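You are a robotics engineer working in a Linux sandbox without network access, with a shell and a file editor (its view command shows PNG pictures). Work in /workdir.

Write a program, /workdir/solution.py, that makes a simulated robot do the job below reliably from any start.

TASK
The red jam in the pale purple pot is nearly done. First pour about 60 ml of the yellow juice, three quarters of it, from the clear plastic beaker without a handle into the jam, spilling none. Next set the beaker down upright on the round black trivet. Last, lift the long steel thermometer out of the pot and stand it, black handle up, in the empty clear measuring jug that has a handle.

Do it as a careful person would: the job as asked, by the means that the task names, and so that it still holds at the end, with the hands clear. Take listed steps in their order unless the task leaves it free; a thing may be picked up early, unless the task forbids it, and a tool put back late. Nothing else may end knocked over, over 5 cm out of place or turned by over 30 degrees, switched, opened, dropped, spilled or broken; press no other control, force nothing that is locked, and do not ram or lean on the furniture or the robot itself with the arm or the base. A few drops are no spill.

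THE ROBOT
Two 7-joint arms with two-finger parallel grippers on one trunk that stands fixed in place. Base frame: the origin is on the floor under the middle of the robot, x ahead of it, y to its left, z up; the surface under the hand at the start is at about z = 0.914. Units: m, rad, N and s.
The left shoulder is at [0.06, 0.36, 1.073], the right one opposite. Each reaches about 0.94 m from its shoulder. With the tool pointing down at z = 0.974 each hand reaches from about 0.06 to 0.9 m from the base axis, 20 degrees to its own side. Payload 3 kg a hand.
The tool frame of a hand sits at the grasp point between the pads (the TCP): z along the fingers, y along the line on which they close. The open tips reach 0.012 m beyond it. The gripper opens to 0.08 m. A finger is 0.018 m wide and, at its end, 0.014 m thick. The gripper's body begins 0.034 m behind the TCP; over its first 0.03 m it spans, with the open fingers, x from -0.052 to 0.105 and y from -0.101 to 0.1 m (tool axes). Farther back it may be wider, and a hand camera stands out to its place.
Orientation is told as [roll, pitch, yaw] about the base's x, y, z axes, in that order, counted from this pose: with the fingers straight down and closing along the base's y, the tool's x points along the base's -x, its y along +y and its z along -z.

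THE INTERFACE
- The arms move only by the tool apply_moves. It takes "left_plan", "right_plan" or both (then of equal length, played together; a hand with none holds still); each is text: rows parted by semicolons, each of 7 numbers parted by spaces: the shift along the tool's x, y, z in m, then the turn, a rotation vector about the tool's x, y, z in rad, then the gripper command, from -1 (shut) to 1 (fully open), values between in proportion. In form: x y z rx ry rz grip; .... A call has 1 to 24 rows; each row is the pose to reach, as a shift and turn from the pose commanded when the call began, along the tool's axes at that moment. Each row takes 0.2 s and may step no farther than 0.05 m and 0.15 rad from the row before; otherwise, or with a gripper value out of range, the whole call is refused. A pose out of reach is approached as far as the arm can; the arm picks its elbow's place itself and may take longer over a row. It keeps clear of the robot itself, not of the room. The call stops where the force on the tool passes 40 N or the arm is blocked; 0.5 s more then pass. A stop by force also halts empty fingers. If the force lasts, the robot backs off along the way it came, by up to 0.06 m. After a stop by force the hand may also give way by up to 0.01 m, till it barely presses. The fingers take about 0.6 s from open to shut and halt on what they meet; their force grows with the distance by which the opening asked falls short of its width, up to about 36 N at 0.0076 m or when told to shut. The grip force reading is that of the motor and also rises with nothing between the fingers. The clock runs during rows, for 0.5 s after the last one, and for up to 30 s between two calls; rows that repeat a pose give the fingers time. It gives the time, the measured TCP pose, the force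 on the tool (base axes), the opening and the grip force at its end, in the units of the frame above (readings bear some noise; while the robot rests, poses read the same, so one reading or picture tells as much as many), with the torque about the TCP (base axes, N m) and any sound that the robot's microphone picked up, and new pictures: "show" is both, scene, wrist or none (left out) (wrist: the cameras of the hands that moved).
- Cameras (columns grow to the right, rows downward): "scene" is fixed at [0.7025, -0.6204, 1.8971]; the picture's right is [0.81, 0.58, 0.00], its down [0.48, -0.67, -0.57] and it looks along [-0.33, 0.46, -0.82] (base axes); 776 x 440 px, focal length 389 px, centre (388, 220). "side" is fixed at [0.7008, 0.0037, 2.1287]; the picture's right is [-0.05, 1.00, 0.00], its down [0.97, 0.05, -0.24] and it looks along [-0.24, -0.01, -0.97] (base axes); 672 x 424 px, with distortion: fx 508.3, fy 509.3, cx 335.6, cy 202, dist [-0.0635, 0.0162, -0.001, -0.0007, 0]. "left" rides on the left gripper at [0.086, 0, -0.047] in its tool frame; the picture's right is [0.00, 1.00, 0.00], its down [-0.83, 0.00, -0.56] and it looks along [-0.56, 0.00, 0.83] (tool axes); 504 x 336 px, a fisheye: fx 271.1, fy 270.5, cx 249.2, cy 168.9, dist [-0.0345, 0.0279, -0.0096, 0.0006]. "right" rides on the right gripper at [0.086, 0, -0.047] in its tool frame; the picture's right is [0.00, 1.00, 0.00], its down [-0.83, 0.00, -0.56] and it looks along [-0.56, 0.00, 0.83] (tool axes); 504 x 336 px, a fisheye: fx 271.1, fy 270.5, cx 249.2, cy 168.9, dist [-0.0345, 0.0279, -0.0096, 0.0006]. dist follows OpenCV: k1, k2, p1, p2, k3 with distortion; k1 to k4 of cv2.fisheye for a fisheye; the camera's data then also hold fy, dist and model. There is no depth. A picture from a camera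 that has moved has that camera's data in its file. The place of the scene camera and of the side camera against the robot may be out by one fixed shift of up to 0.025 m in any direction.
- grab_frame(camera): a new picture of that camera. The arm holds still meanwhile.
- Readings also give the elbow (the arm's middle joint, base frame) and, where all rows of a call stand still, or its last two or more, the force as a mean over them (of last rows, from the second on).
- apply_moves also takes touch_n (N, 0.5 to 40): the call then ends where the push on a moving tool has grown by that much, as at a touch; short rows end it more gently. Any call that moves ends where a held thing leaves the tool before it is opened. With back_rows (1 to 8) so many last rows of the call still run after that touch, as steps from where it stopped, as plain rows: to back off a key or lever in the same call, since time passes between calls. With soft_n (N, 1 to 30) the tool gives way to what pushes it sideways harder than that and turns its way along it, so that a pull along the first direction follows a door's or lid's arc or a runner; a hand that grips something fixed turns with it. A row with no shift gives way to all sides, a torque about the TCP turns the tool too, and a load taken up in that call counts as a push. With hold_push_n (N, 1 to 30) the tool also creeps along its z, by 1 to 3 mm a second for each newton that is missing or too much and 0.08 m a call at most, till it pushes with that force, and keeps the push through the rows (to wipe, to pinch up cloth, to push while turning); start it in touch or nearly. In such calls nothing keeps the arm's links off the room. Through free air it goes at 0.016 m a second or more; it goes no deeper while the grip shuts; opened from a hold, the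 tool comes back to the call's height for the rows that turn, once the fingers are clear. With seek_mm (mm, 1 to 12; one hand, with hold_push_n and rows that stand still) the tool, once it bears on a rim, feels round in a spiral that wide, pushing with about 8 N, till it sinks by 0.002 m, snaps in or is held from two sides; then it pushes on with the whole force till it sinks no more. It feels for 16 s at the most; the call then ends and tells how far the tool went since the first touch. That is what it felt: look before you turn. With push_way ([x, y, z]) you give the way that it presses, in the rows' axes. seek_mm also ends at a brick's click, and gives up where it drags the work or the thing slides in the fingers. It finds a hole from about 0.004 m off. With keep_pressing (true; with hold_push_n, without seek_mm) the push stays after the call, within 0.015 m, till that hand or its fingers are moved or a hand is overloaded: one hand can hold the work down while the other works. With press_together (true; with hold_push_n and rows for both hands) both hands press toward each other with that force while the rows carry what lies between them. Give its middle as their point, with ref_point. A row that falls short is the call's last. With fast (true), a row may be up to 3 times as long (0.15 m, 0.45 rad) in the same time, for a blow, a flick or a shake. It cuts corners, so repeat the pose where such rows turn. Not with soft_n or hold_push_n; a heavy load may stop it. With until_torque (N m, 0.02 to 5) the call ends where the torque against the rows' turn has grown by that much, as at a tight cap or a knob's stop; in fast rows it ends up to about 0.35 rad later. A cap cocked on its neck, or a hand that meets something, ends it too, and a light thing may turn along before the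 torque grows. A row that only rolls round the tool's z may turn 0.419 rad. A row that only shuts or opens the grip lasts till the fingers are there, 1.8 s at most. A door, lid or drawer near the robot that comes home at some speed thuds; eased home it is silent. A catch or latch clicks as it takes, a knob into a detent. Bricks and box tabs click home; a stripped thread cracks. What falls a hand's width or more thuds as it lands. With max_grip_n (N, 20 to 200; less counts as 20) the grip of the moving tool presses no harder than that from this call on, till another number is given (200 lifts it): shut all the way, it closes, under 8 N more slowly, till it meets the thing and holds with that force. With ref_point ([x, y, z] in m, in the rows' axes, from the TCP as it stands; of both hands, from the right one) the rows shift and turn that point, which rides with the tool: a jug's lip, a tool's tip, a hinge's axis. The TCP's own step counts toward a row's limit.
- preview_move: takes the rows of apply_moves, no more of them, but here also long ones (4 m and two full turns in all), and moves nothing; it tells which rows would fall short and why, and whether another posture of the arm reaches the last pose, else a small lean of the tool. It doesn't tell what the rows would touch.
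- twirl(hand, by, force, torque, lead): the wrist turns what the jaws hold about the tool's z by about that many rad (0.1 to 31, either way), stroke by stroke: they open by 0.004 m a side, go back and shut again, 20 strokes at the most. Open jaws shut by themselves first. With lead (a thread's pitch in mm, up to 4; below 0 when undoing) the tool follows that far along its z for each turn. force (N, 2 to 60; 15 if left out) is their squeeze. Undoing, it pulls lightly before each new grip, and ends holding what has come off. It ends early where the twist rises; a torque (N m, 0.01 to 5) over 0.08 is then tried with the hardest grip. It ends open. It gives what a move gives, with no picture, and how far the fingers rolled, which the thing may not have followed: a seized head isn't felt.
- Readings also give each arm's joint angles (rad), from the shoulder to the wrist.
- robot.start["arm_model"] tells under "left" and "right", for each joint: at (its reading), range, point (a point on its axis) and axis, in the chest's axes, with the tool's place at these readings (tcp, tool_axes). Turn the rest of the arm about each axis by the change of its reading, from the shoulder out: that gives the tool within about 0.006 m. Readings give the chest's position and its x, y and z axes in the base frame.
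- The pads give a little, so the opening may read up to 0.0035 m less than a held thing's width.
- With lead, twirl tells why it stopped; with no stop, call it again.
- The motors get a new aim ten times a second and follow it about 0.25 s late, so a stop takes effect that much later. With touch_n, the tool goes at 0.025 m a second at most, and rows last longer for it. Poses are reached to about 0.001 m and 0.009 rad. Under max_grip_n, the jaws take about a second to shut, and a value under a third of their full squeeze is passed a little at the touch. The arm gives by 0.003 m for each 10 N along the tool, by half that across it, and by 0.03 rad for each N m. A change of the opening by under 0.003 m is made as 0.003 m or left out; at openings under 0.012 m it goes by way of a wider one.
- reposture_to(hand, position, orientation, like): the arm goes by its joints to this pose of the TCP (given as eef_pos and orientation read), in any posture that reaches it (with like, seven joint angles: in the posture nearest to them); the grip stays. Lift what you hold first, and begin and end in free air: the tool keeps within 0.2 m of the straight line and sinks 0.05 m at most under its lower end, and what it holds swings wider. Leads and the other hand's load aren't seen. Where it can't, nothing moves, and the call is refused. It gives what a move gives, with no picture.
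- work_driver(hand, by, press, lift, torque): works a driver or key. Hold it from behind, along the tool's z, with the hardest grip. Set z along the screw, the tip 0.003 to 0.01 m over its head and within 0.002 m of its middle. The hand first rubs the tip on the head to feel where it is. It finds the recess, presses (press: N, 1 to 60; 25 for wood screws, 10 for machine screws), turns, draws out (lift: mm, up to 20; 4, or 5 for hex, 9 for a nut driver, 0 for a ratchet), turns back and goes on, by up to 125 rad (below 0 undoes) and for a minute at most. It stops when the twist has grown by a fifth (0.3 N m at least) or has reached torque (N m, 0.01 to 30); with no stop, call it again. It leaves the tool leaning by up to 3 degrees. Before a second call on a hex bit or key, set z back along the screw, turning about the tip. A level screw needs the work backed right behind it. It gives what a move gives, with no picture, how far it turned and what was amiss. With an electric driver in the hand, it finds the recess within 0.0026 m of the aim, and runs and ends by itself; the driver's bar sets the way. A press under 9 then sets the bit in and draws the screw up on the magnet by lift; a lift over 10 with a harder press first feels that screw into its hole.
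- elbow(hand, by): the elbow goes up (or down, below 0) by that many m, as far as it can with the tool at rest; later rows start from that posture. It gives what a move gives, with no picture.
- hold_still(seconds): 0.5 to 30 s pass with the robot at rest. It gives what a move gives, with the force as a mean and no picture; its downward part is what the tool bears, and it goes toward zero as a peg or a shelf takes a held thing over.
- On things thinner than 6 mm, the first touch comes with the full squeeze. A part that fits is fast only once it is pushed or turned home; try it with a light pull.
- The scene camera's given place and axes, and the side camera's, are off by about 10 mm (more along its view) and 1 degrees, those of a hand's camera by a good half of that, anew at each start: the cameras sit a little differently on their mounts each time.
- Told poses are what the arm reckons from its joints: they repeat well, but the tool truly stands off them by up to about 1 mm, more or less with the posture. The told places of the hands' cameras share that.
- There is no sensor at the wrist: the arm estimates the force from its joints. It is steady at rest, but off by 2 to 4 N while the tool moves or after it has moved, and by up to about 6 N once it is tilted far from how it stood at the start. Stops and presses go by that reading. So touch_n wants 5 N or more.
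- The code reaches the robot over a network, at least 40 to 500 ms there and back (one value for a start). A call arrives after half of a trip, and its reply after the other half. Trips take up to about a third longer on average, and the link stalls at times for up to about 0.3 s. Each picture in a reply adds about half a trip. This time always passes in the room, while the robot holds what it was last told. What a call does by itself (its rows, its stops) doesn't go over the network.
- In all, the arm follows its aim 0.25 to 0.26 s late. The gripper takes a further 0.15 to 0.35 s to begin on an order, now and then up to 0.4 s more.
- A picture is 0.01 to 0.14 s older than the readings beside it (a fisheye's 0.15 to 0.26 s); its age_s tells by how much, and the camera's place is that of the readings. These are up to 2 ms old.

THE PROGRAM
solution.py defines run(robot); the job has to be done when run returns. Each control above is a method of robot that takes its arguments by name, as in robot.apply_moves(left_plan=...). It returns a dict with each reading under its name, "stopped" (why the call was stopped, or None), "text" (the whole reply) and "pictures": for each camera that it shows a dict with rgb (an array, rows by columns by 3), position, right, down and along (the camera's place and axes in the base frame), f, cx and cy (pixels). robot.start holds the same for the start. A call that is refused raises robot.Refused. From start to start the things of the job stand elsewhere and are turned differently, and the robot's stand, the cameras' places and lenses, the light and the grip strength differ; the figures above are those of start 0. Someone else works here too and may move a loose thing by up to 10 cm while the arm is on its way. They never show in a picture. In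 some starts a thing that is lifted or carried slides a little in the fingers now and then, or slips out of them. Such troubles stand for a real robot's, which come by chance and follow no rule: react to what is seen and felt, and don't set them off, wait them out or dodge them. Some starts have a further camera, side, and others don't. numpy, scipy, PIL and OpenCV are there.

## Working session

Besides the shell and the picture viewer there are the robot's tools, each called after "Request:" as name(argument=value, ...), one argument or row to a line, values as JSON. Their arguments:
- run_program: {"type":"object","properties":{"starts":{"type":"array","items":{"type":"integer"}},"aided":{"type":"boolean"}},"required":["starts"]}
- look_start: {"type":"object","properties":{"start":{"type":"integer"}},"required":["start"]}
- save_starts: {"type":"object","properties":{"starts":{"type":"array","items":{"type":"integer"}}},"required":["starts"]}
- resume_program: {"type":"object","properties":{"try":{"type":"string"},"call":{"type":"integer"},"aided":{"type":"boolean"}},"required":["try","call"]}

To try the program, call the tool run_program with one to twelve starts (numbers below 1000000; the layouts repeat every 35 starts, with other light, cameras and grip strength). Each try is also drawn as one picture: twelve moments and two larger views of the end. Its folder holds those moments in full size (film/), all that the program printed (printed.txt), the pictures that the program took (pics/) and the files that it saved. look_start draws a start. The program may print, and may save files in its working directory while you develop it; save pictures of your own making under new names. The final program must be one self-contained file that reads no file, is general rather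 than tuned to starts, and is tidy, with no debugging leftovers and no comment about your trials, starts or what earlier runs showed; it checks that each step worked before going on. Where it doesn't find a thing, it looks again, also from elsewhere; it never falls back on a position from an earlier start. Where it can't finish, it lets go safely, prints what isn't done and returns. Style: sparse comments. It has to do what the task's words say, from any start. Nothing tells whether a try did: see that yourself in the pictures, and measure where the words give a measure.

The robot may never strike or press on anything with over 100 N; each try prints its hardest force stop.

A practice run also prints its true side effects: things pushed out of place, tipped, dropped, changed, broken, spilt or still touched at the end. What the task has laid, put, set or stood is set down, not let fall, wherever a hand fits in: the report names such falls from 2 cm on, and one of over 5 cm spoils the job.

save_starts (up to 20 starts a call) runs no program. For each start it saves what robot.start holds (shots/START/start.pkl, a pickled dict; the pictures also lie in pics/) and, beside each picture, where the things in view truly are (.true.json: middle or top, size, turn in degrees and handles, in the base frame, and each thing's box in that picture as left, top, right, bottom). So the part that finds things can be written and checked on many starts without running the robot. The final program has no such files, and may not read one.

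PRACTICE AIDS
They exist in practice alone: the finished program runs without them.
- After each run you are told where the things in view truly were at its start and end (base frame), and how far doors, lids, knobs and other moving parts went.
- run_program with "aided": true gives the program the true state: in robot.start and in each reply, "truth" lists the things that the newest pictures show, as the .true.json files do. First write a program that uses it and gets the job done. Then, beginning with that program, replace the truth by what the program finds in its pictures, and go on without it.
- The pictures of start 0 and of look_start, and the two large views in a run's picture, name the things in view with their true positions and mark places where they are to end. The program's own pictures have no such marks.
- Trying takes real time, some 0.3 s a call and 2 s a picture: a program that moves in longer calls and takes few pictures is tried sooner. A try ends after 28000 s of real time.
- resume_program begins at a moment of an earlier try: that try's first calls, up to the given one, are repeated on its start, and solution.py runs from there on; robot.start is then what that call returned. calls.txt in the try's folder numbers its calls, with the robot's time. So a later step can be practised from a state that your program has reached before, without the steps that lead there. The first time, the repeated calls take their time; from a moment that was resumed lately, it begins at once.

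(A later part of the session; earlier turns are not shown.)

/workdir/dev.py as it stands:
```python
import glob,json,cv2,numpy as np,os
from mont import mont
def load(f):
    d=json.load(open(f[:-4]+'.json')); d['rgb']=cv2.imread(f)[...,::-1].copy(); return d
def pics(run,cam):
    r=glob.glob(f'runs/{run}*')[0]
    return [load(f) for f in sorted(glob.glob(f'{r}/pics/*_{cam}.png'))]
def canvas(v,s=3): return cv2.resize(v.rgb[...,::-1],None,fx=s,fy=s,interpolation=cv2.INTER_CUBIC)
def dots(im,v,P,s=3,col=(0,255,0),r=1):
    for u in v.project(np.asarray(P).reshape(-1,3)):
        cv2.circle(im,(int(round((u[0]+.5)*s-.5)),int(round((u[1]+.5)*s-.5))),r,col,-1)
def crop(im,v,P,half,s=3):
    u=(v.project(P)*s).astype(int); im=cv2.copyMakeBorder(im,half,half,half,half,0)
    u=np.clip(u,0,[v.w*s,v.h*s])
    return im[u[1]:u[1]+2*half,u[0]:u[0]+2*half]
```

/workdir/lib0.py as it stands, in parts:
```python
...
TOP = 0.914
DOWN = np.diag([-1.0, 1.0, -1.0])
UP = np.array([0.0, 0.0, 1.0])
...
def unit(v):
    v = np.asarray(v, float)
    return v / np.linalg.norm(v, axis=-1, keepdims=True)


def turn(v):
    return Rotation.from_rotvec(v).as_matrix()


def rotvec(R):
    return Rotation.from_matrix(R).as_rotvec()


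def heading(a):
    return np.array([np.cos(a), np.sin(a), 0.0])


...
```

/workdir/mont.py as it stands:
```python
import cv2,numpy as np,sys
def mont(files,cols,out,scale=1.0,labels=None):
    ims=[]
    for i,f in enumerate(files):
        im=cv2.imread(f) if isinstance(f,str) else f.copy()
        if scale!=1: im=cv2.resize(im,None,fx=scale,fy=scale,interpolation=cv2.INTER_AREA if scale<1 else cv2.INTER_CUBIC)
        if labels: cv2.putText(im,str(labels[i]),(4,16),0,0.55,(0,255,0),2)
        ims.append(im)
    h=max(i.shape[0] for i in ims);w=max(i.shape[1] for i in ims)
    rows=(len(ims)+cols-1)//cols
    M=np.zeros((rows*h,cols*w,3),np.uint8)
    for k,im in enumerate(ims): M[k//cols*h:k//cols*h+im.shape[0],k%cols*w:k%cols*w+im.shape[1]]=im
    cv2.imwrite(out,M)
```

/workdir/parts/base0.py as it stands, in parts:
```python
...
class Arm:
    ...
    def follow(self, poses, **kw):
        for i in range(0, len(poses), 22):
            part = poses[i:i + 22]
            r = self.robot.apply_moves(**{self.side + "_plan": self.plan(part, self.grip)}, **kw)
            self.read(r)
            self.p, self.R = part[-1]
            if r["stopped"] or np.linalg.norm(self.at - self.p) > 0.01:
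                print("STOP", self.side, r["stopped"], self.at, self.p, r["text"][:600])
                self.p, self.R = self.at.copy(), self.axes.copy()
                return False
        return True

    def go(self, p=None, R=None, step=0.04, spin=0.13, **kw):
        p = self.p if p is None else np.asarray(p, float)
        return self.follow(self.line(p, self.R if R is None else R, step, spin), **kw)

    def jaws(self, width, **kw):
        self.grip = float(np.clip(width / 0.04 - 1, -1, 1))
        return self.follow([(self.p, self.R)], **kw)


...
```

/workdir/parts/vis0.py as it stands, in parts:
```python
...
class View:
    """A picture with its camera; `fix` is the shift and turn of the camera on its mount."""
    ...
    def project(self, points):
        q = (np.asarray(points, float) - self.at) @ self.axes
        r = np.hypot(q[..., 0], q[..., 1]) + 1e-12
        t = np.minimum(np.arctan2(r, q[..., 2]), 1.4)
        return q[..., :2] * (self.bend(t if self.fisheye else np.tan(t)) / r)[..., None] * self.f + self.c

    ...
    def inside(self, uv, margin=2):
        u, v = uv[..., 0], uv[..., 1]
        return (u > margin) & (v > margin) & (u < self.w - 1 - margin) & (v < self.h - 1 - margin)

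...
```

View /workdir/v/a.png

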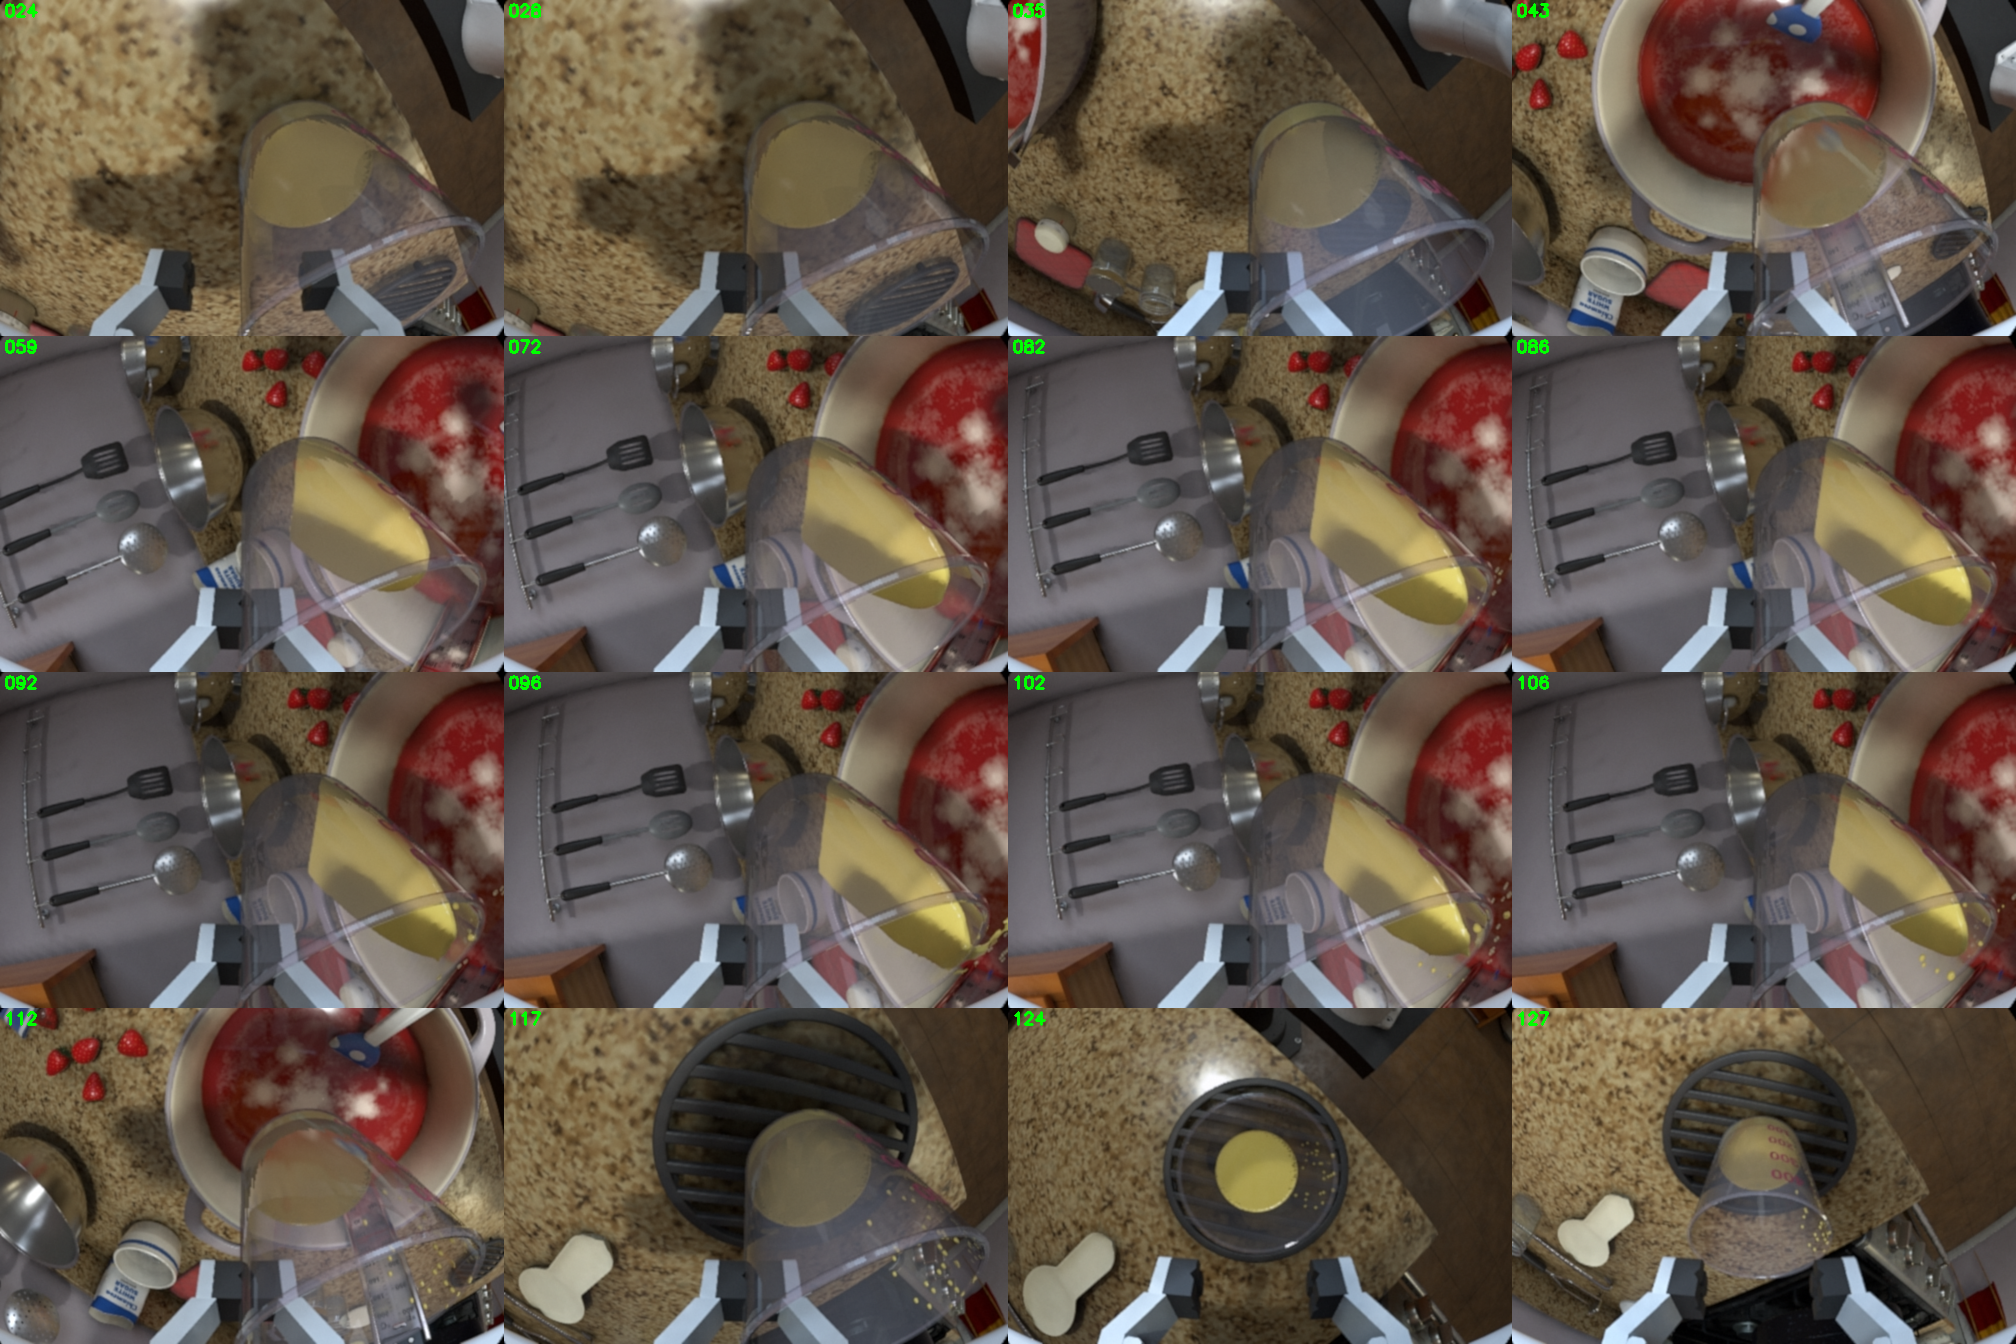

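View /workdir/v/b.png

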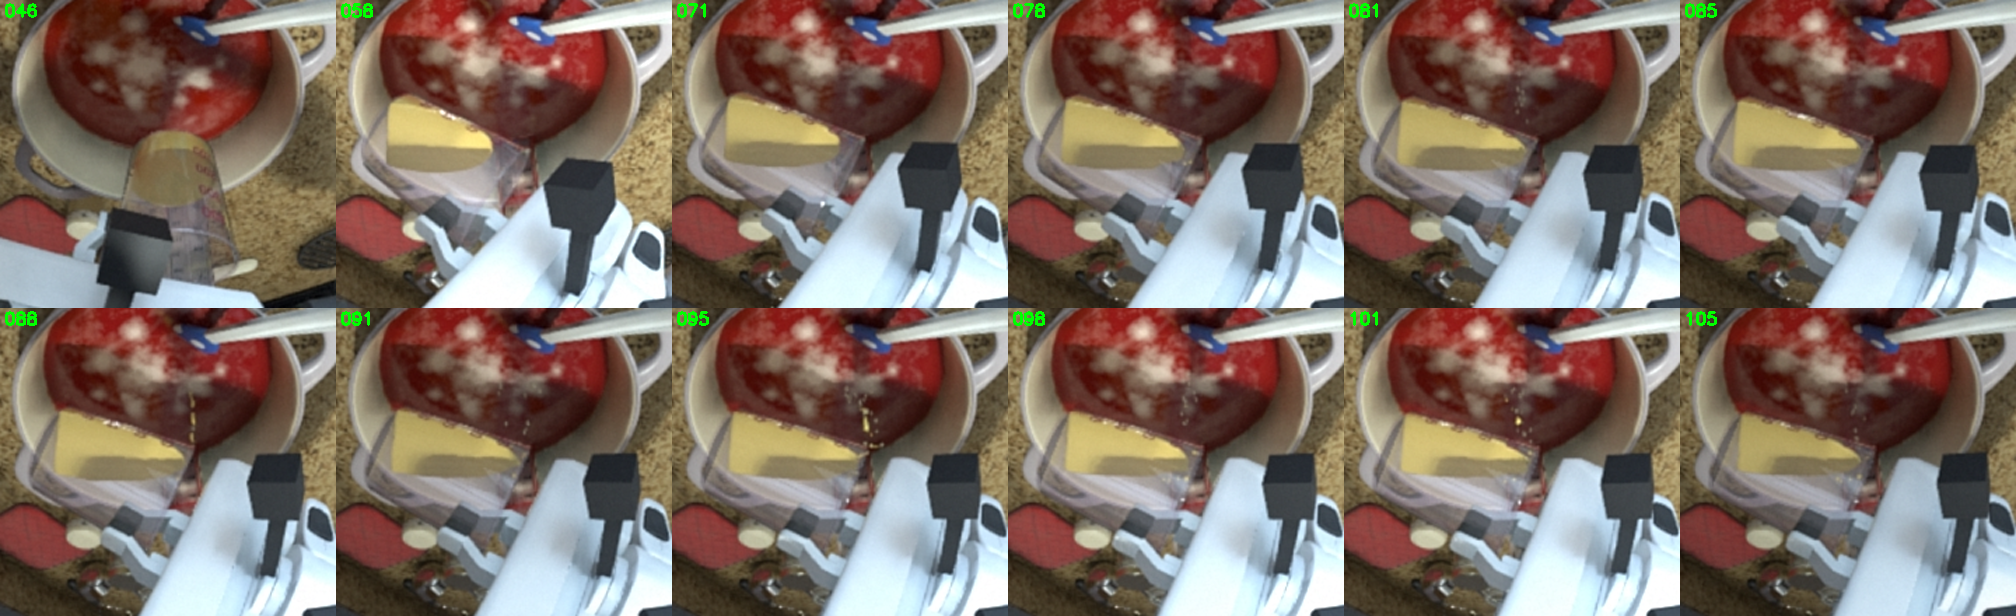

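```bash
cd /workdir; cat > parts/fit0.py <<'E'

def log_colour(view):
    return np.log(cv2.GaussianBlur(view.rgb.astype(np.float32), (0, 0), 0.7) + 6)


def yellowness(view):
    r, g, b = np.moveaxis(log_colour(view), -1, 0)
    return (g - b) - 1.3 * (r - g)


def pixels(image, uv):
    uv = np.asarray(uv, np.float32)
    return cv2.remap(image, uv[..., 0].copy(), uv[..., 1].copy(), cv2.INTER_LINEAR, borderMode=cv2.BORDER_REPLICATE)


def outline(view, points, n=100):
    """Evenly spread pixels on the outline of a convex body, with their outward normals."""
    d = unit(points - view.at)
    mid = unit(d.mean(0))
    e = unit(np.cross(mid, [0.31, 0.73, 0.11]))
    frame = np.stack([e, np.cross(mid, e), mid], 1)
    q = d @ frame
    flat = (q[:, :2] / q[:, 2:]).astype(np.float32)
    hull = flat[cv2.convexHull(flat, returnPoints=False)[:, 0]].astype(float)
    hull = np.vstack([hull, hull[:1]])
    s = np.r_[0, np.cumsum(np.linalg.norm(np.diff(hull, axis=0), axis=1))]
    t = (np.arange(n)[:, None] + [0.5, 0.4, 0.6]) / n * s[-1]
    rays = np.stack([np.interp(t, s, hull[:, 0]), np.interp(t, s, hull[:, 1]), np.ones_like(t)], -1) @ frame.T
    uv = view.project(view.at + rays)
    normal = unit((uv[:, 2] - uv[:, 1])[:, ::-1] * [1, -1] + 1e-9)
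    normal *= np.sign(np.sum(normal * (uv[:, 0] - view.project(view.at + mid)), 1, keepdims=True))
    return uv[:, 0], normal


def edge_planes(view, image, points, reach, least, n=100):
    """Planes through the camera that touch the nearest falling edge of the image along a body's outline."""
    uv, normal = outline(view, points, n)
    steps = np.arange(-reach - 2, reach + 2.01, 0.5)
    profile = pixels(image, uv[:, None] + steps[:, None] * normal[:, None])
    drop = (profile[:, :-6] + profile[:, 1:-5] + profile[:, 2:-4] - profile[:, 4:-2] - profile[:, 5:-1] - profile[:, 6:]) / 3
    steps = steps[3:-3]
    k = np.clip((drop * np.exp(-0.5 * (steps / (1.2 * reach)) ** 2)).argmax(1), 1, len(steps) - 2)
    a, b, c = (drop[np.arange(n), k + i] for i in (-1, 0, 1))
    hit = uv + normal * (steps[k] + 0.25 * np.clip((a - c) / np.minimum(a - 2 * b + c, -1e-6), -1, 1))[:, None]
    seen = view.inside(uv, 3)
    ok = seen & (b > least) & (b >= a) & (b >= c)
    along = normal[:, ::-1] * [1, -1]
    planes = unit(np.cross(view.rays(hit - along), view.rays(hit + along)))
    planes *= np.sign(np.sum(planes * (view.rays(hit + normal) - view.rays(hit)), 1, keepdims=True))
    return planes[ok], hit[ok], seen.sum()


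def fit_outline(shots, x0, spread, reaches=(10, 5, 3, 2), least=0.08, mean=None):
    """Fits x so that each (view, image, body(x)) has its outline on the image's edges."""
    x, spread = np.array(x0, float), np.asarray(spread, float)
    mean = x.copy() if mean is None else mean
    for reach in reaches:
        found = [edge_planes(v, im, body(x), reach, least) for v, im, body in shots]

        def gaps(x):
            return [(planes @ unit(body(x) - v.at).T).max(1) * v.f[0] for (v, _, body), (planes, _, _) in zip(shots, found)]

        def misfit(y):
            g = np.concatenate(gaps(mean + y * spread)) / (0.25 * reach)
            return np.r_[np.sign(g) * np.sqrt(np.log1p(g * g)) * 0.7, y]

        x = mean + spread * least_squares(misfit, (x - mean) / spread, diff_step=None, max_nfev=25).x
    share = [np.sum(np.abs(g) < 1.2) / max(f[2], 30) for g, f in zip(gaps(x), found)]
    return x, share, found


BEAKER = dict(floor=0.003, r0=0.031, slope=0.105, height=0.102)


def juice_body(foot, axis, level, B=BEAKER):
    low = unit(axis * axis[2] - UP + [1e-7, 0, 0])
    low = unit(low - axis * (low @ axis))
    floor = foot + axis * B["floor"]
    wet = np.arccos(np.clip((floor[2] - level) / (B["r0"] * -low[2] + 1e-9), -1, 0.98))
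    a = np.linspace(-wet, wet, 81)[:, None]
    out = np.cos(a) * low + np.sin(a) * np.cross(axis, low)
    base, wall = floor + B["r0"] * out, axis + B["slope"] * out
    rise = np.clip((level - base[:, 2]) / np.maximum(wall[:, 2], 1e-4), 0, B["height"] - B["floor"])
    return np.vstack([base, base + wall * rise[:, None]])


def juice_ml(foot, axis, level, B=BEAKER):
    step = (B["height"] - B["floor"]) / 400
    s = (np.arange(400) + 0.5) * step
    r = B["r0"] + B["slope"] * s
    k = np.clip((foot[2] + axis[2] * (s + B["floor"]) - level) / (r * np.hypot(*axis[:2]) + 1e-9), -1, 1)
    return 1e6 * step * np.sum(r * r * (np.arccos(k) - k * np.sqrt(1 - k * k)))
E
cat parts/base0.py parts/vis0.py parts/fit0.py > lib0.py; cat > t5.py <<'E'
from lib0 import *
from dev import *
fl,fr=np.load('fix004.npy')
def V(run,n,cam): return View(load(glob.glob(f'runs/{run}*/pics/{n}_{cam}.png')[0]),fl if cam=='left' else fr)
def show(vs,found,body,out,half=250,s=3):
    ims=[]
    for v,f,b in zip(vs,found,body):
        im=canvas(v,s)
        for u in outline(v,b,70)[0]: cv2.circle(im,tuple(np.round((u+.5)*s-.5).astype(int)),1,(0,0,255),-1)
        for u in f[1]: cv2.circle(im,tuple(np.round((u+.5)*s-.5).astype(int)),1,(255,0,0),-1)
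        ims.append(crop(im,v,b.mean(0),half,s))
    mont(ims,5,out)
A=[V('004',n,'left') for n in ('006','009','016','020')]+[V('005',n,'left') for n in ('006','009','013','016')]
Bv=[V('005',n,'left') for n in ('124','127','131')]
tl=[V('005',n,'left') for n in ('059','072','086','106')]
tr=[V('005',n,'right') for n in ('058','071','085','105')]
def Bk(x): return dict(floor=x[0],r0=x[1],slope=x[2],height=0.102)
bodyA=lambda x: juice_body(np.array([x[3],x[4],TOP]),UP,TOP+x[5],Bk(x))
bodyB=lambda x: juice_body(np.array([x[6],x[7],0.932]),UP,0.932+x[8],Bk(x))
x0=[0.003,0.031,0.105,0.409,0.172,0.027,0.448,0.470,0.018]
shots=[(v,yellowness(v),bodyA) for v in A]+[(v,yellowness(v),bodyB) for v in Bv]
x,sh,found=fit_outline(shots,x0,[.003,.003,.01,.005,.005,.01,.005,.005,.01])
print(np.round(x,4),np.round(sh,2),juice_ml(np.zeros(3),UP,x[5],Bk(x)),juice_ml(np.zeros(3),UP,x[8],Bk(x)))
show(A+Bv,found,[s[2](x) for s in shots],'v/a.png',190)
u=heading(np.radians(135))
sh2=[];fo=[];bo=[];vs=[]
for vl,vr,th,c in zip(tl,tr,(58,66,68,73),([0.58,-0.16,1.11],[0.579,-0.158,1.105],[0.579,-0.158,1.107],[0.577,-0.156,1.113])):
    th=np.radians(th);ax0=UP*np.cos(th)+u*np.sin(th)
    def pose(y):
        ax=turn([y[3],y[4],y[5]])@ax0; return np.array(c)+y[:3]-ax*0.051,ax
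    body=lambda y: juice_body(*pose(y),c[2]+y[6],dict(floor=y[7],r0=y[8],slope=y[9],height=.102))
    y,sh,found=fit_outline([(v,np.maximum(yellowness(v),-.1),body) for v in (vl,vr)],[0,0,0,0,0,0,-0.018,x[0],x[1],x[2]],[.002]*3+[.02]*3+[.01,.002,.002,.01],(14,10,5,3,2))
    print(np.round(y,4),np.round(sh,2),np.degrees(np.arccos(pose(y)[1][2])),juice_ml(*pose(y),c[2]+y[6],dict(floor=y[7],r0=y[8],slope=y[9],height=.102)))
    fo+=found;bo+=[body(y)]*2;vs+=[vl,vr]
show(vs,fo,bo,'v/b.png',200,2)
E
python3 t5.py
```

```text
[-0.0041  0.0317  0.1009  0.4097  0.1704  0.025   0.447   0.4686  0.0185] [0.35 0.16 0.14 0.46 0.17 0.1  0.09 0.29 0.42 0.2  0.4 ] 101.0514987500834 76.49887059799774
[-0.0006  0.0021  0.0022  0.0072 -0.0079  0.0171 -0.0227 -0.0013  0.0343
  0.1043] [0.31 0.57] 58.03350428858962 66.81489220492178
[-0.0008  0.0017  0.0007  0.0155  0.0026  0.0204 -0.0239 -0.0023  0.0336
  0.1008] [0.37 0.55] 65.27238406954537 60.63191787306691
[-0.0013  0.0021  0.0014  0.0024 -0.0148  0.0301 -0.0221 -0.0013  0.0331
  0.1026] [0.42 0.53] 68.51221037354307 60.616335115568226
[-0.0016  0.0021  0.0003  0.01   -0.006   0.0372 -0.0281 -0.0015  0.0332
  0.1038] [0.42 0.4 ] 72.85172564597376 35.421358484743145
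```

View /workdir/v/a.png

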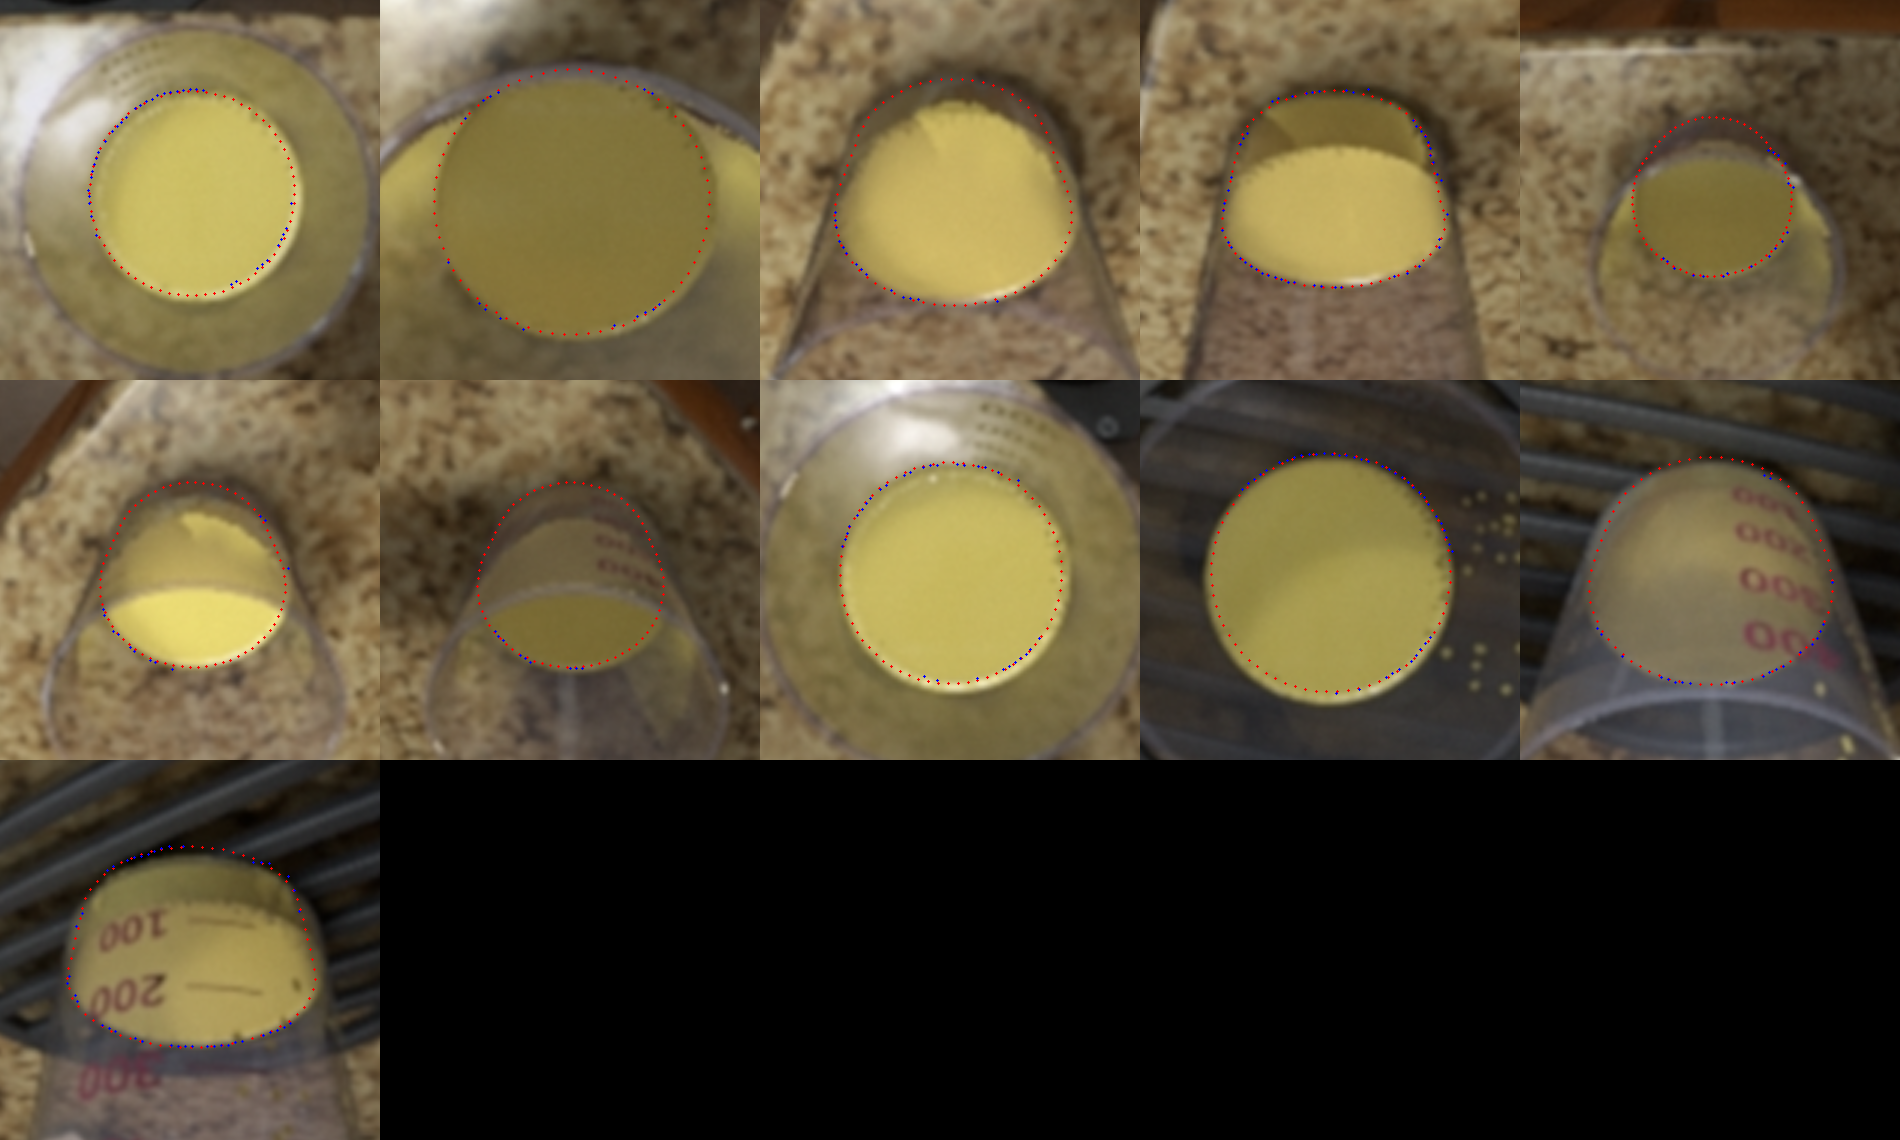

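View /workdir/v/b.png

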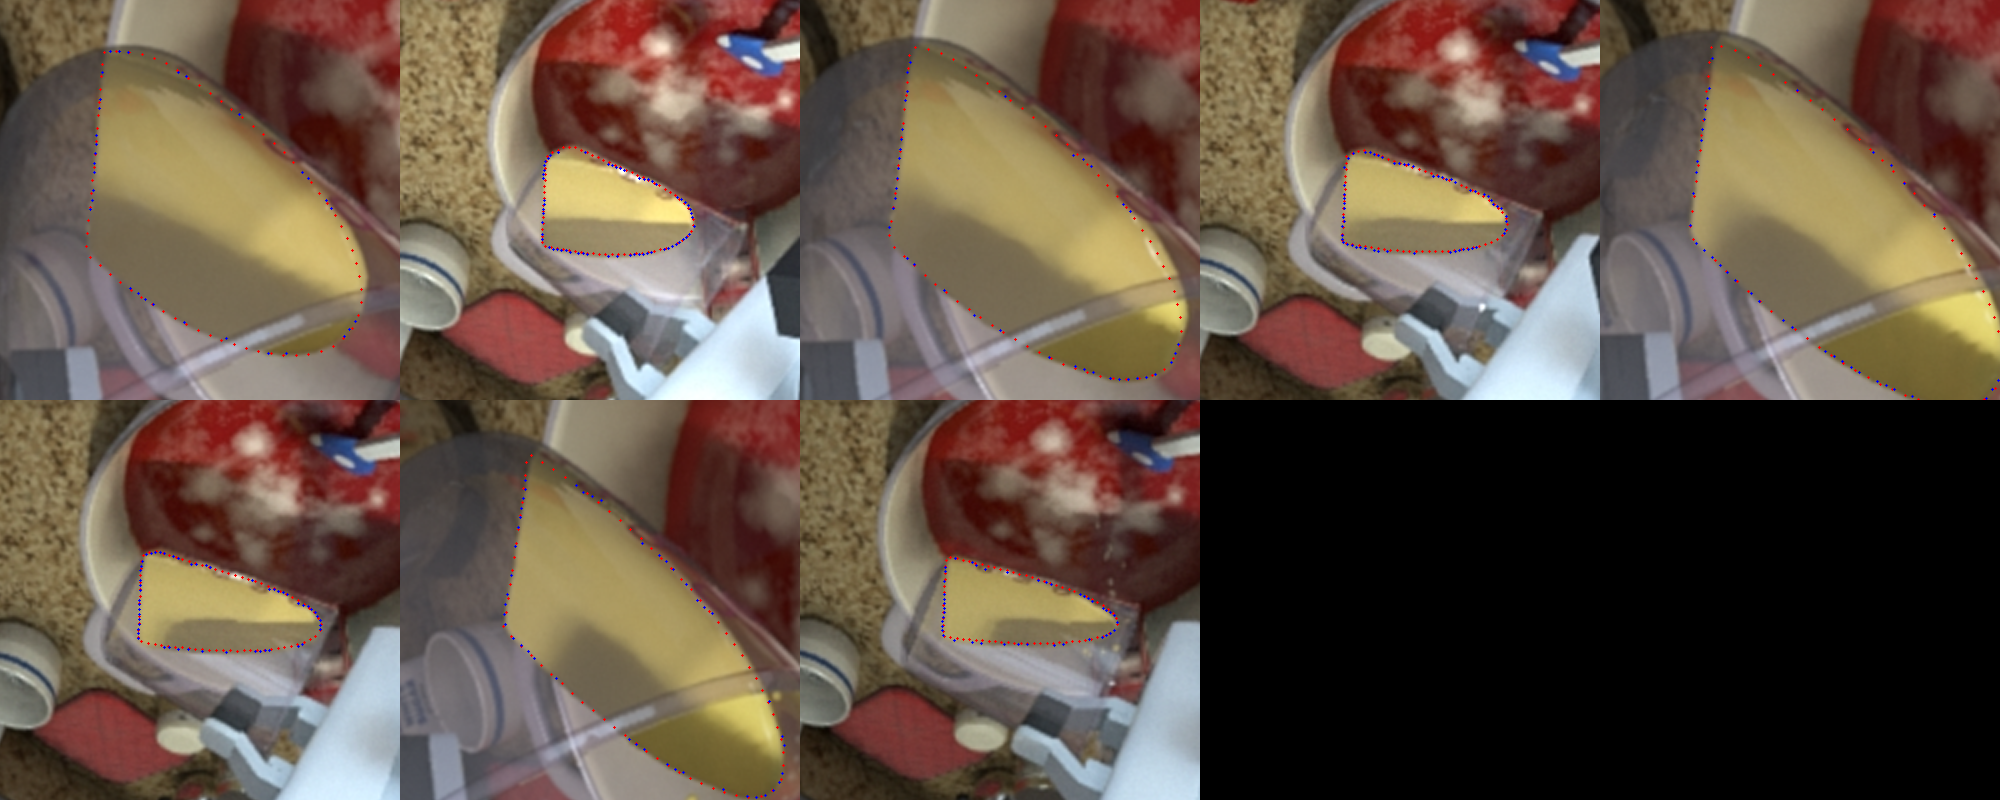

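```bash
cd /workdir; tail -24 runs/005_start0/calls.txt | head -14; cat > parts/exp3.py <<'E'

def run(robot):
    st = robot.start
    L = Arm(robot, "left", st)
    L.grip = -1
    print(L.p, st["t"])
    d = np.radians
    L.go([0.45, 0.25, 1.12])
    u = heading(d(135))
    R = L.R.copy()
    L.go(None, turn(np.cross(UP, u) * d(50)) @ R)
    L.go(None, turn(np.cross(UP, u) * d(95)) @ R, spin=0.03)
    robot.hold_still(seconds=6)
    robot.grab_frame(camera="left")
    print(L.joints)
E
cat parts/base0.py parts/exp3.py > solution.py
```

```text
90 95.5 s hold_still
91 95.5 s grab_frame
92 95.6 s grab_frame
93 95.6 s grab_frame
94 98.0 s apply_moves
95 101.5 s apply_moves
96 102.5 s hold_still
97 102.6 s grab_frame
98 107.7 s apply_moves
99 109.1 s apply_moves
100 110.1 s hold_still
101 110.2 s grab_frame
102 112.0 s apply_moves
103 113.2 s apply_moves
```

Request:
resume_program(
  try="runs/005_start0",
  call=100,
  aided=true,
)

```text
start 0: the program ran to its end; ended at 127 s after 6 calls; force stops 0; side effects: beaker tipped; spilled 47 ml or g; spilled 47 ml, and the words allow no drop; beaker is still touched; something was spilt; picture: runs/006_start0/film.png
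truly, at the start (base frame, m): measuring beaker middle [0.409, 0.172, 0.965], turned -84.0 degrees; jam pot middle [0.549, -0.129, 0.975], turned 3.0 degrees; trivet top [0.448, 0.469, 0.932], turned -57.0 degrees; jam thermometer middle [0.586, 0.004, 1.08], turned -16.0 degrees; measuring jug top [0.501, -0.487, 0.918], turned -166.0 degrees; dotted spatula middle [0.448, -0.166, 1.015], turned 111.0 degrees; thermometer clip middle [0.59, 0.004, 1.024], turned to -7.7 degrees (shut -19.0, open 25.0)
truly, at the end (base frame, m): measuring beaker middle [0.477, 0.227, 1.081], turned -136.0 degrees; jam pot middle [0.549, -0.129, 0.975], turned 3.0 degrees; trivet top [0.448, 0.469, 0.932], turned -57.0 degrees; jam thermometer middle [0.596, 0.002, 1.086], turned -20.0 degrees; measuring jug top [0.501, -0.487, 0.918], turned -166.0 degrees; trivet middle [0.448, 0.469, 0.923], turned -57.0 degrees; thermometer clip middle [0.593, 0.004, 1.029], turned to -8.8 degrees (shut -19.0, open 25.0); measuring jug middle [0.487, -0.491, 0.986], turned -166.0 degrees; jar lid middle [0.795, 0.18, 0.994], turned -80.0 degrees; spoon rest middle [0.725, 0.4, 0.928], turned -6.0 degrees; open canning jar middle [0.795, 0.28, 0.956], turned -60.0 degrees; capped canning jar middle [0.795, 0.18, 0.956], turned -80.0 degrees; drawer cabinet top drawer middle [0.564, 0.416, 0.766], slid to 0.0 (shut 0.0, open 0.4); dial middle [0.805, 0.065, 0.962], turned to 0.0 degrees (shut 0.0, open 355.0); dotted spatula middle [0.448, -0.166, 1.015], turned 111.0 degrees; kitchen timer middle [0.805, 0.065, 0.931], turned -100.0 degrees
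truly, parts that move: thermometer clip turns from -19 (shut) to 25 (open) degrees: -7.7 at the start, -8.8 to -7.7 on the way, -8.8 at the end; dial turns from 0 (shut) to 355 (open) degrees: 0 at the start, 0 to 0 on the way, 0 at the end; front right burner knob turns from 0 (shut) to 165 (open) degrees: 0 at the start, 0 to 0 on the way, 0 at the end; drawer cabinet top drawer slides from 0 (shut) to 400 (open) mm: 0 at the start, 0 to 0 on the way, 0 at the end
[0.476  0.4403 1.0239] 110.1
[ 1.426 -1.667 -1.134  3.035  0.768 -0.572 -0.368]
```

```bash
cd /workdir
cat > parts/kin0.py <<'E'

def skew(v):
    return np.cross(np.eye(3), v)


class Chain:
    """Kinematics of one arm, for many postures at once."""

    def __init__(self, model, chest):
        self.q0 = np.array(model["at"])
        self.low, self.high = np.array(model["range"]).T
        self.point = np.array(model["point"]) + chest
        self.axis = unit(model["axis"])
        self.tcp = np.array(model["tcp"]) + chest
        self.tool = Rotation.from_matrix(np.array(model["tool_axes"]).T).as_matrix()
        self.K = np.array([skew(a) for a in self.axis])
        P, A = self.point, self.axis
        back = unit(P[3] - P[4]) @ A[4] * A[4]
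        self.balls = [(2, P[2], 0.08), (2, (P[1] + P[2]) / 2, 0.075), (3, P[3], 0.09)]
        self.balls += [(4, P[4] + back * s, 0.07) for s in (0.08, 0.16, 0.24, 0.32)]
        self.balls += [(4, P[4] + back * s + A[5] * k, 0.055) for s in (0, 0.08, 0.16) for k in (-0.075, 0.075)]
        self.balls += [(5, P[5], 0.065), (5, (P[5] + self.tcp - 0.21 * self.tool[:, 2]) / 2, 0.065)]

    def forward(self, q):
        n = len(q)
        R, t = np.tile(np.eye(3), (n, 1, 1)), np.zeros((n, 3))
        frames, points, axes = [], [], []
        for i in range(7):
            points.append(R @ self.point[i] + t)
            axes.append(R @ self.axis[i])
            a = (q[:, i] - self.q0[i])[:, None, None]
            R = R @ (np.eye(3) + np.sin(a) * self.K[i] + (1 - np.cos(a)) * (self.K[i] @ self.K[i]))
            t = points[-1] - R @ self.point[i]
            frames.append((R, t))
        p = R @ self.tcp + t
        axes = np.stack(axes, 2)
        J = np.concatenate([np.cross(axes, p[:, :, None] - np.stack(points, 2), axis=1), 0.25 * axes], 1)
        return p, R @ self.tool, J, frames

    def track(self, q, p, R, rounds=3):
        """Moves the postures q on to nearby poses; gives the postures, the misses and the links' frames."""
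        for k in range(rounds + 1):
            at, axes, J, frames = self.forward(q)
            miss = np.concatenate([p - at, 0.25 * rotvec(R @ axes.transpose(0, 2, 1))], 1)
            if k == rounds:
                return q, np.linalg.norm(miss, axis=1), frames
            inverse = J.transpose(0, 2, 1) @ np.linalg.inv(J @ J.transpose(0, 2, 1) + 2e-4 * np.eye(6))
            away = 0.3 * (np.maximum(self.low + 0.35 - q, 0) - np.maximum(q - self.high + 0.35, 0))
            step = away + (inverse @ (miss - (J @ away[..., None])[..., 0])[..., None])[..., 0]
            q = np.clip(q + np.clip(step, -0.3, 0.3), self.low, self.high)

    def slack(self, q):
        return np.minimum(np.minimum(q - self.low, self.high - q).min(-1), q[..., 3] - 0.55)

    def body(self, frames):
        return np.stack([frames[i][0] @ c + frames[i][1] for i, c, _ in self.balls], 1), np.array([b[2] for b in self.balls])
E
cat parts/base0.py parts/vis0.py parts/fit0.py parts/kin0.py > lib0.py; cat > t6.py <<'E'
from lib0 import *
import pickle,json,glob
def truth(s):
    T={}
    for f in glob.glob(f'shots/{s}/pics/*.true.json'):
        for t in json.load(open(f))['things']: T.setdefault(t['name'],{}).update(t)
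    return T
d=pickle.load(open('shots/0/start.pkl','rb'))
C={s:Chain(d['arm_model'][s],np.array(d['chest position'])) for s in('left','right')}
print(C['left'].forward(np.array([[0.766, 0.862, 0.065, 0.504, -0.052, 1.71, 1.585],[0.239, -0.288, -0.391, 2.499, -0.23, 0.986, 0.782]]))[0])
c=C['right'];np.set_printoptions(precision=2,suppress=True,linewidth=200)
def sim(c,q,p0,R0,legs,n=25):
    worst=np.full(len(q),9.);miss=np.zeros(len(q))
    for p1,R1,w in legs:
        for k in range(1,n+1):
            q,m,_=c.track(q,p0+(p1-p0)*k/n,turn(w*k/n)@R0 if w is not None else turn(rotvec(R1@R0.transpose(0,2,1))*k/n)@R0)
            worst=np.minimum(worst,c.slack(q));miss=np.maximum(miss,m)
        p0,R0=p1,R1
    return q,worst,miss
for s in range(35):
    T=truth(s);th=T['jam thermometer'];pot=np.array(T['jam pot']['centre'])
    yaw=np.radians(th['yaw']);t=np.radians(8);wx=heading(yaw);out=heading(yaw+np.pi/2);up=UP*np.cos(t)+out*np.sin(t)
    g=np.array(th['centre'])+0.004*wx+0.125*up
    res=[]
    for flip in (0,1):
      for tau in (-15,0,15,30,45):
        az=(yaw+np.pi/2+flip*np.pi); aa=np.arctan2(g[1]+.36,g[0]-.06)
        az=(az-aa+np.radians(225))%(2*np.pi)-np.radians(225)+aa
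        R1=turn(UP*az)@DOWN
        R2=turn(np.cross(UP,out)*np.radians(8-tau))@R1
        pc=pot.copy();pc[2]=1.37;pc+=out*0.04
        legs=[(np.array([[.42,-.2,1.3]]),R1[None],(UP*az)[None]),((g-.06*R2[:,2])[None],R2[None],None),(g[None],R2[None],None),((g+.06*up)[None],R2[None],None),(pc[None],(turn(np.cross(UP,out)*np.radians(-tau))@R1)[None],None)]
        q,w,m=sim(c,c.q0[None],c.tcp[None],c.tool[None],legs,8)
        res.append('%5.2f'%w[0] if m[0]<.01 and w[0]>0.02 else '  -  ')
    print(s,int((th['yaw']+270)%360-180),g,' '.join(res))
E
python3 t6.py
```

```text
[[ 0.59271409 -0.1740358   1.17420869]
 [ 0.47695771  0.44003328  1.01557546]]
0 74 [0.59 0.02 1.2 ]   -     -    0.61  0.92  1.08   -     -     -     -     -  
1 63 [0.5  0.06 1.2 ]   -    0.49  0.89  1.08  0.92   -     -     -     -     -  
2 73 [ 0.44 -0.01  1.2 ]  0.70  1.02  1.05  0.85  0.69   -     -     -     -     -  
3 -16 [ 0.53 -0.06  1.2 ]  0.57  0.82  1.00  1.01  0.89  0.56  0.83  1.00  1.06  0.93
4 -10 [ 0.64 -0.07  1.2 ]   -    0.20  0.70  0.99  1.05   -     -     -     -     -  
5 68 [0.57 0.11 1.2 ]   -     -    0.27  0.77  1.06   -     -     -     -     -  
6 42 [0.57 0.09 1.2 ]   -     -    0.44  0.89  1.04   -     -     -     -     -  
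7 -17 [ 0.55 -0.12  1.2 ]  0.62  0.92  1.08  0.98  0.83   -     -     -     -     -  
8 -19 [ 0.63 -0.13  1.2 ]   -    0.55  0.87  1.08  0.98   -     -     -     -     -  
9 77 [0.53 0.13 1.2 ]   -     -    0.43  0.84  1.08   -     -     -     -     -  
10 -16 [ 0.56 -0.03  1.2 ]  0.20  0.64  0.85  0.96  0.84  0.18  0.64  0.85  1.04  1.05
11 159 [ 0.24 -0.07  1.2 ]  0.60  0.65  0.69  0.71  0.73  0.60  0.65  0.70  0.74  0.76
12 71 [0.53 0.12 1.2 ]   -     -    0.52  0.91  1.07   -     -     -     -     -  
13 -20 [ 0.59 -0.11  1.2 ]  0.35  0.74  0.96  1.04  0.92  0.33  0.74  0.96  1.08  0.98
14 -117 [ 0.39 -0.18  1.2 ]   -     -     -     -     -    0.50  0.66  0.60  0.19   -  
15 74 [0.53 0.08 1.2 ]   -    0.02  0.67  0.99  1.07   -     -     -     -     -  
16 69 [ 0.59 -0.05  1.2 ]   -    0.50  0.84  1.08  1.04   -     -     -     -     -  
17 -11 [ 0.56 -0.1   1.2 ]  0.46  0.83  1.08  1.02  0.85   -     -     -     -     -  
18 -112 [ 0.45 -0.15  1.2 ]   -     -     -     -     -    0.66  0.64  0.15   -     -  
19 53 [0.5  0.09 1.2 ]   -    0.21  0.77  1.08  0.94   -     -     -     -     -  
20 -20 [ 0.62 -0.13  1.2 ]   -    0.57  0.87  1.08  0.94   -     -     -     -     -  
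21 -4 [ 0.58 -0.07  1.2 ]   -    0.64  0.95  1.08  0.93   -     -     -     -     -  
22 -102 [ 0.46 -0.21  1.2 ]   -     -    0.04   -     -    0.72  0.77  0.51  0.19   -  
23 -127 [ 0.31 -0.14  1.2 ]   -     -     -     -     -    0.39  0.57  0.69  0.31   -  
24 76 [0.6  0.04 1.2 ]   -     -    0.49  0.84  1.08   -     -     -     -     -  
25 165 [0.3  0.02 1.2 ]  0.84  0.82  0.66  0.52  0.46  0.83  0.82  0.66  0.53  0.48
26 79 [0.53 0.03 1.2 ]   -    0.51  0.84  1.08  1.04   -     -     -     -    0.04
27 -101 [ 0.36 -0.17  1.2 ]  0.05  0.05  0.05  0.05  0.02  0.51  0.64  0.76  0.55  0.36
28 83 [0.45 0.06 1.2 ]  0.30  0.76  1.03  1.05  0.89   -     -     -     -    0.09
29 50 [0.61 0.08 1.2 ]   -     -    0.19  0.77  1.08   -     -     -     -     -  
30 165 [ 0.3  -0.05  1.2 ]  0.67  0.75  0.82  0.71  0.64  0.66  0.75  0.83  0.71  0.65
31 161 [ 0.24 -0.01  1.2 ]  0.73  0.77  0.80  0.83  0.84  0.73  0.78  0.82  0.85  0.86
32 62 [0.59 0.05 1.2 ]   -     -    0.54  0.92  1.07   -     -     -     -     -  
33 150 [0.47 0.05 1.2 ]  0.29   -     -     -     -    0.28   -     -     -     -  
34 151 [0.29 0.02 1.2 ]  0.92  0.93  0.86  0.83  0.85  0.58  0.67  0.74  0.80  0.84
```

```bash
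cd /workdir; cat > parts/exp4.py <<'E'

def run(robot):
    st = robot.start
    T = {}
    for t in st["truth"]:
        T.setdefault(t["name"], {}).update(t)
    L, A = Arm(robot, "left", st), Arm(robot, "right", st)
    d = np.radians
    def snap(tag):
        robot.hold_still(seconds=0.5)
        r = robot.grab_frame(camera="right")
        print(tag, A.at, A.width, A.force, [(t["centre"], t["yaw"], t["tilt"], t["foot_top_z"]) for t in r["truth"] if t["name"] in ("jam thermometer",)])
    L.go([0.35, 0.45, 1.33])
    th = T["jam thermometer"]; pot = np.array(T["jam pot"]["centre"])
    yaw = d(th["yaw"]); t = d(8); wx = heading(yaw); out = heading(yaw + np.pi / 2); up = UP * np.cos(t) + out * np.sin(t)
    g = np.array(th["centre"]) + 0.004 * wx + 0.122 * up
    flip, tau = (0, 30) if out[1] > -0.5 else (1, 0)
    az = yaw + np.pi / 2 + flip * np.pi
    R1 = turn(UP * az) @ DOWN
    R2 = turn(np.cross(UP, out) * d(8 - tau)) @ R1
    A.go([0.42, -0.2, 1.33], R1)
    A.go(g - 0.08 * R2[:, 2], R2); snap("pre")
    A.go(g, step=0.005, touch_n=6); snap("at")
    A.jaws(0); snap("shut")
    A.go(g + 0.03 * up, step=0.004); snap("lift3")
    A.go(g + 0.06 * up, step=0.005); snap("lift6")
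    pc = pot + out * 0.04; pc[2] = 1.36
    R3 = turn(np.cross(UP, out) * d(-tau)) @ R1
    A.go(pc, R3, step=0.015); snap("out")
    foot_off = -(0.122 + 0.1635)
    j = np.array(T["measuring jug"]["top"])
    o2 = heading(0 if flip == 0 else np.pi)
    R4 = turn(np.cross(UP, o2) * d(-tau)) @ DOWN
    f = j - 0.012 * o2
    A.go([f[0], f[1], 1.375], R4, step=0.03); snap("over")
    A.go(f + UP * (0.02 - foot_off), step=0.02); snap("in")
    for lean in (4, 8, 12, 14):
        Q = turn(np.cross(UP, o2) * d(-lean))
        A.go(f + UP * 0.008 - foot_off * Q @ UP, Q @ R4, step=0.01)
    snap("lean")
    A.go(A.p - UP * 0.015, step=0.002, touch_n=5); snap("down")
    A.jaws(0.08); snap("open")
    A.go(A.p - 0.08 * A.R[:, 2], step=0.01); snap("off")
    robot.hold_still(seconds=8); snap("later")
E
cat parts/base0.py parts/exp4.py | sed 's/, r\["text"\]\[:600\])/)/' > solution.py
```

```text
(no output)
```

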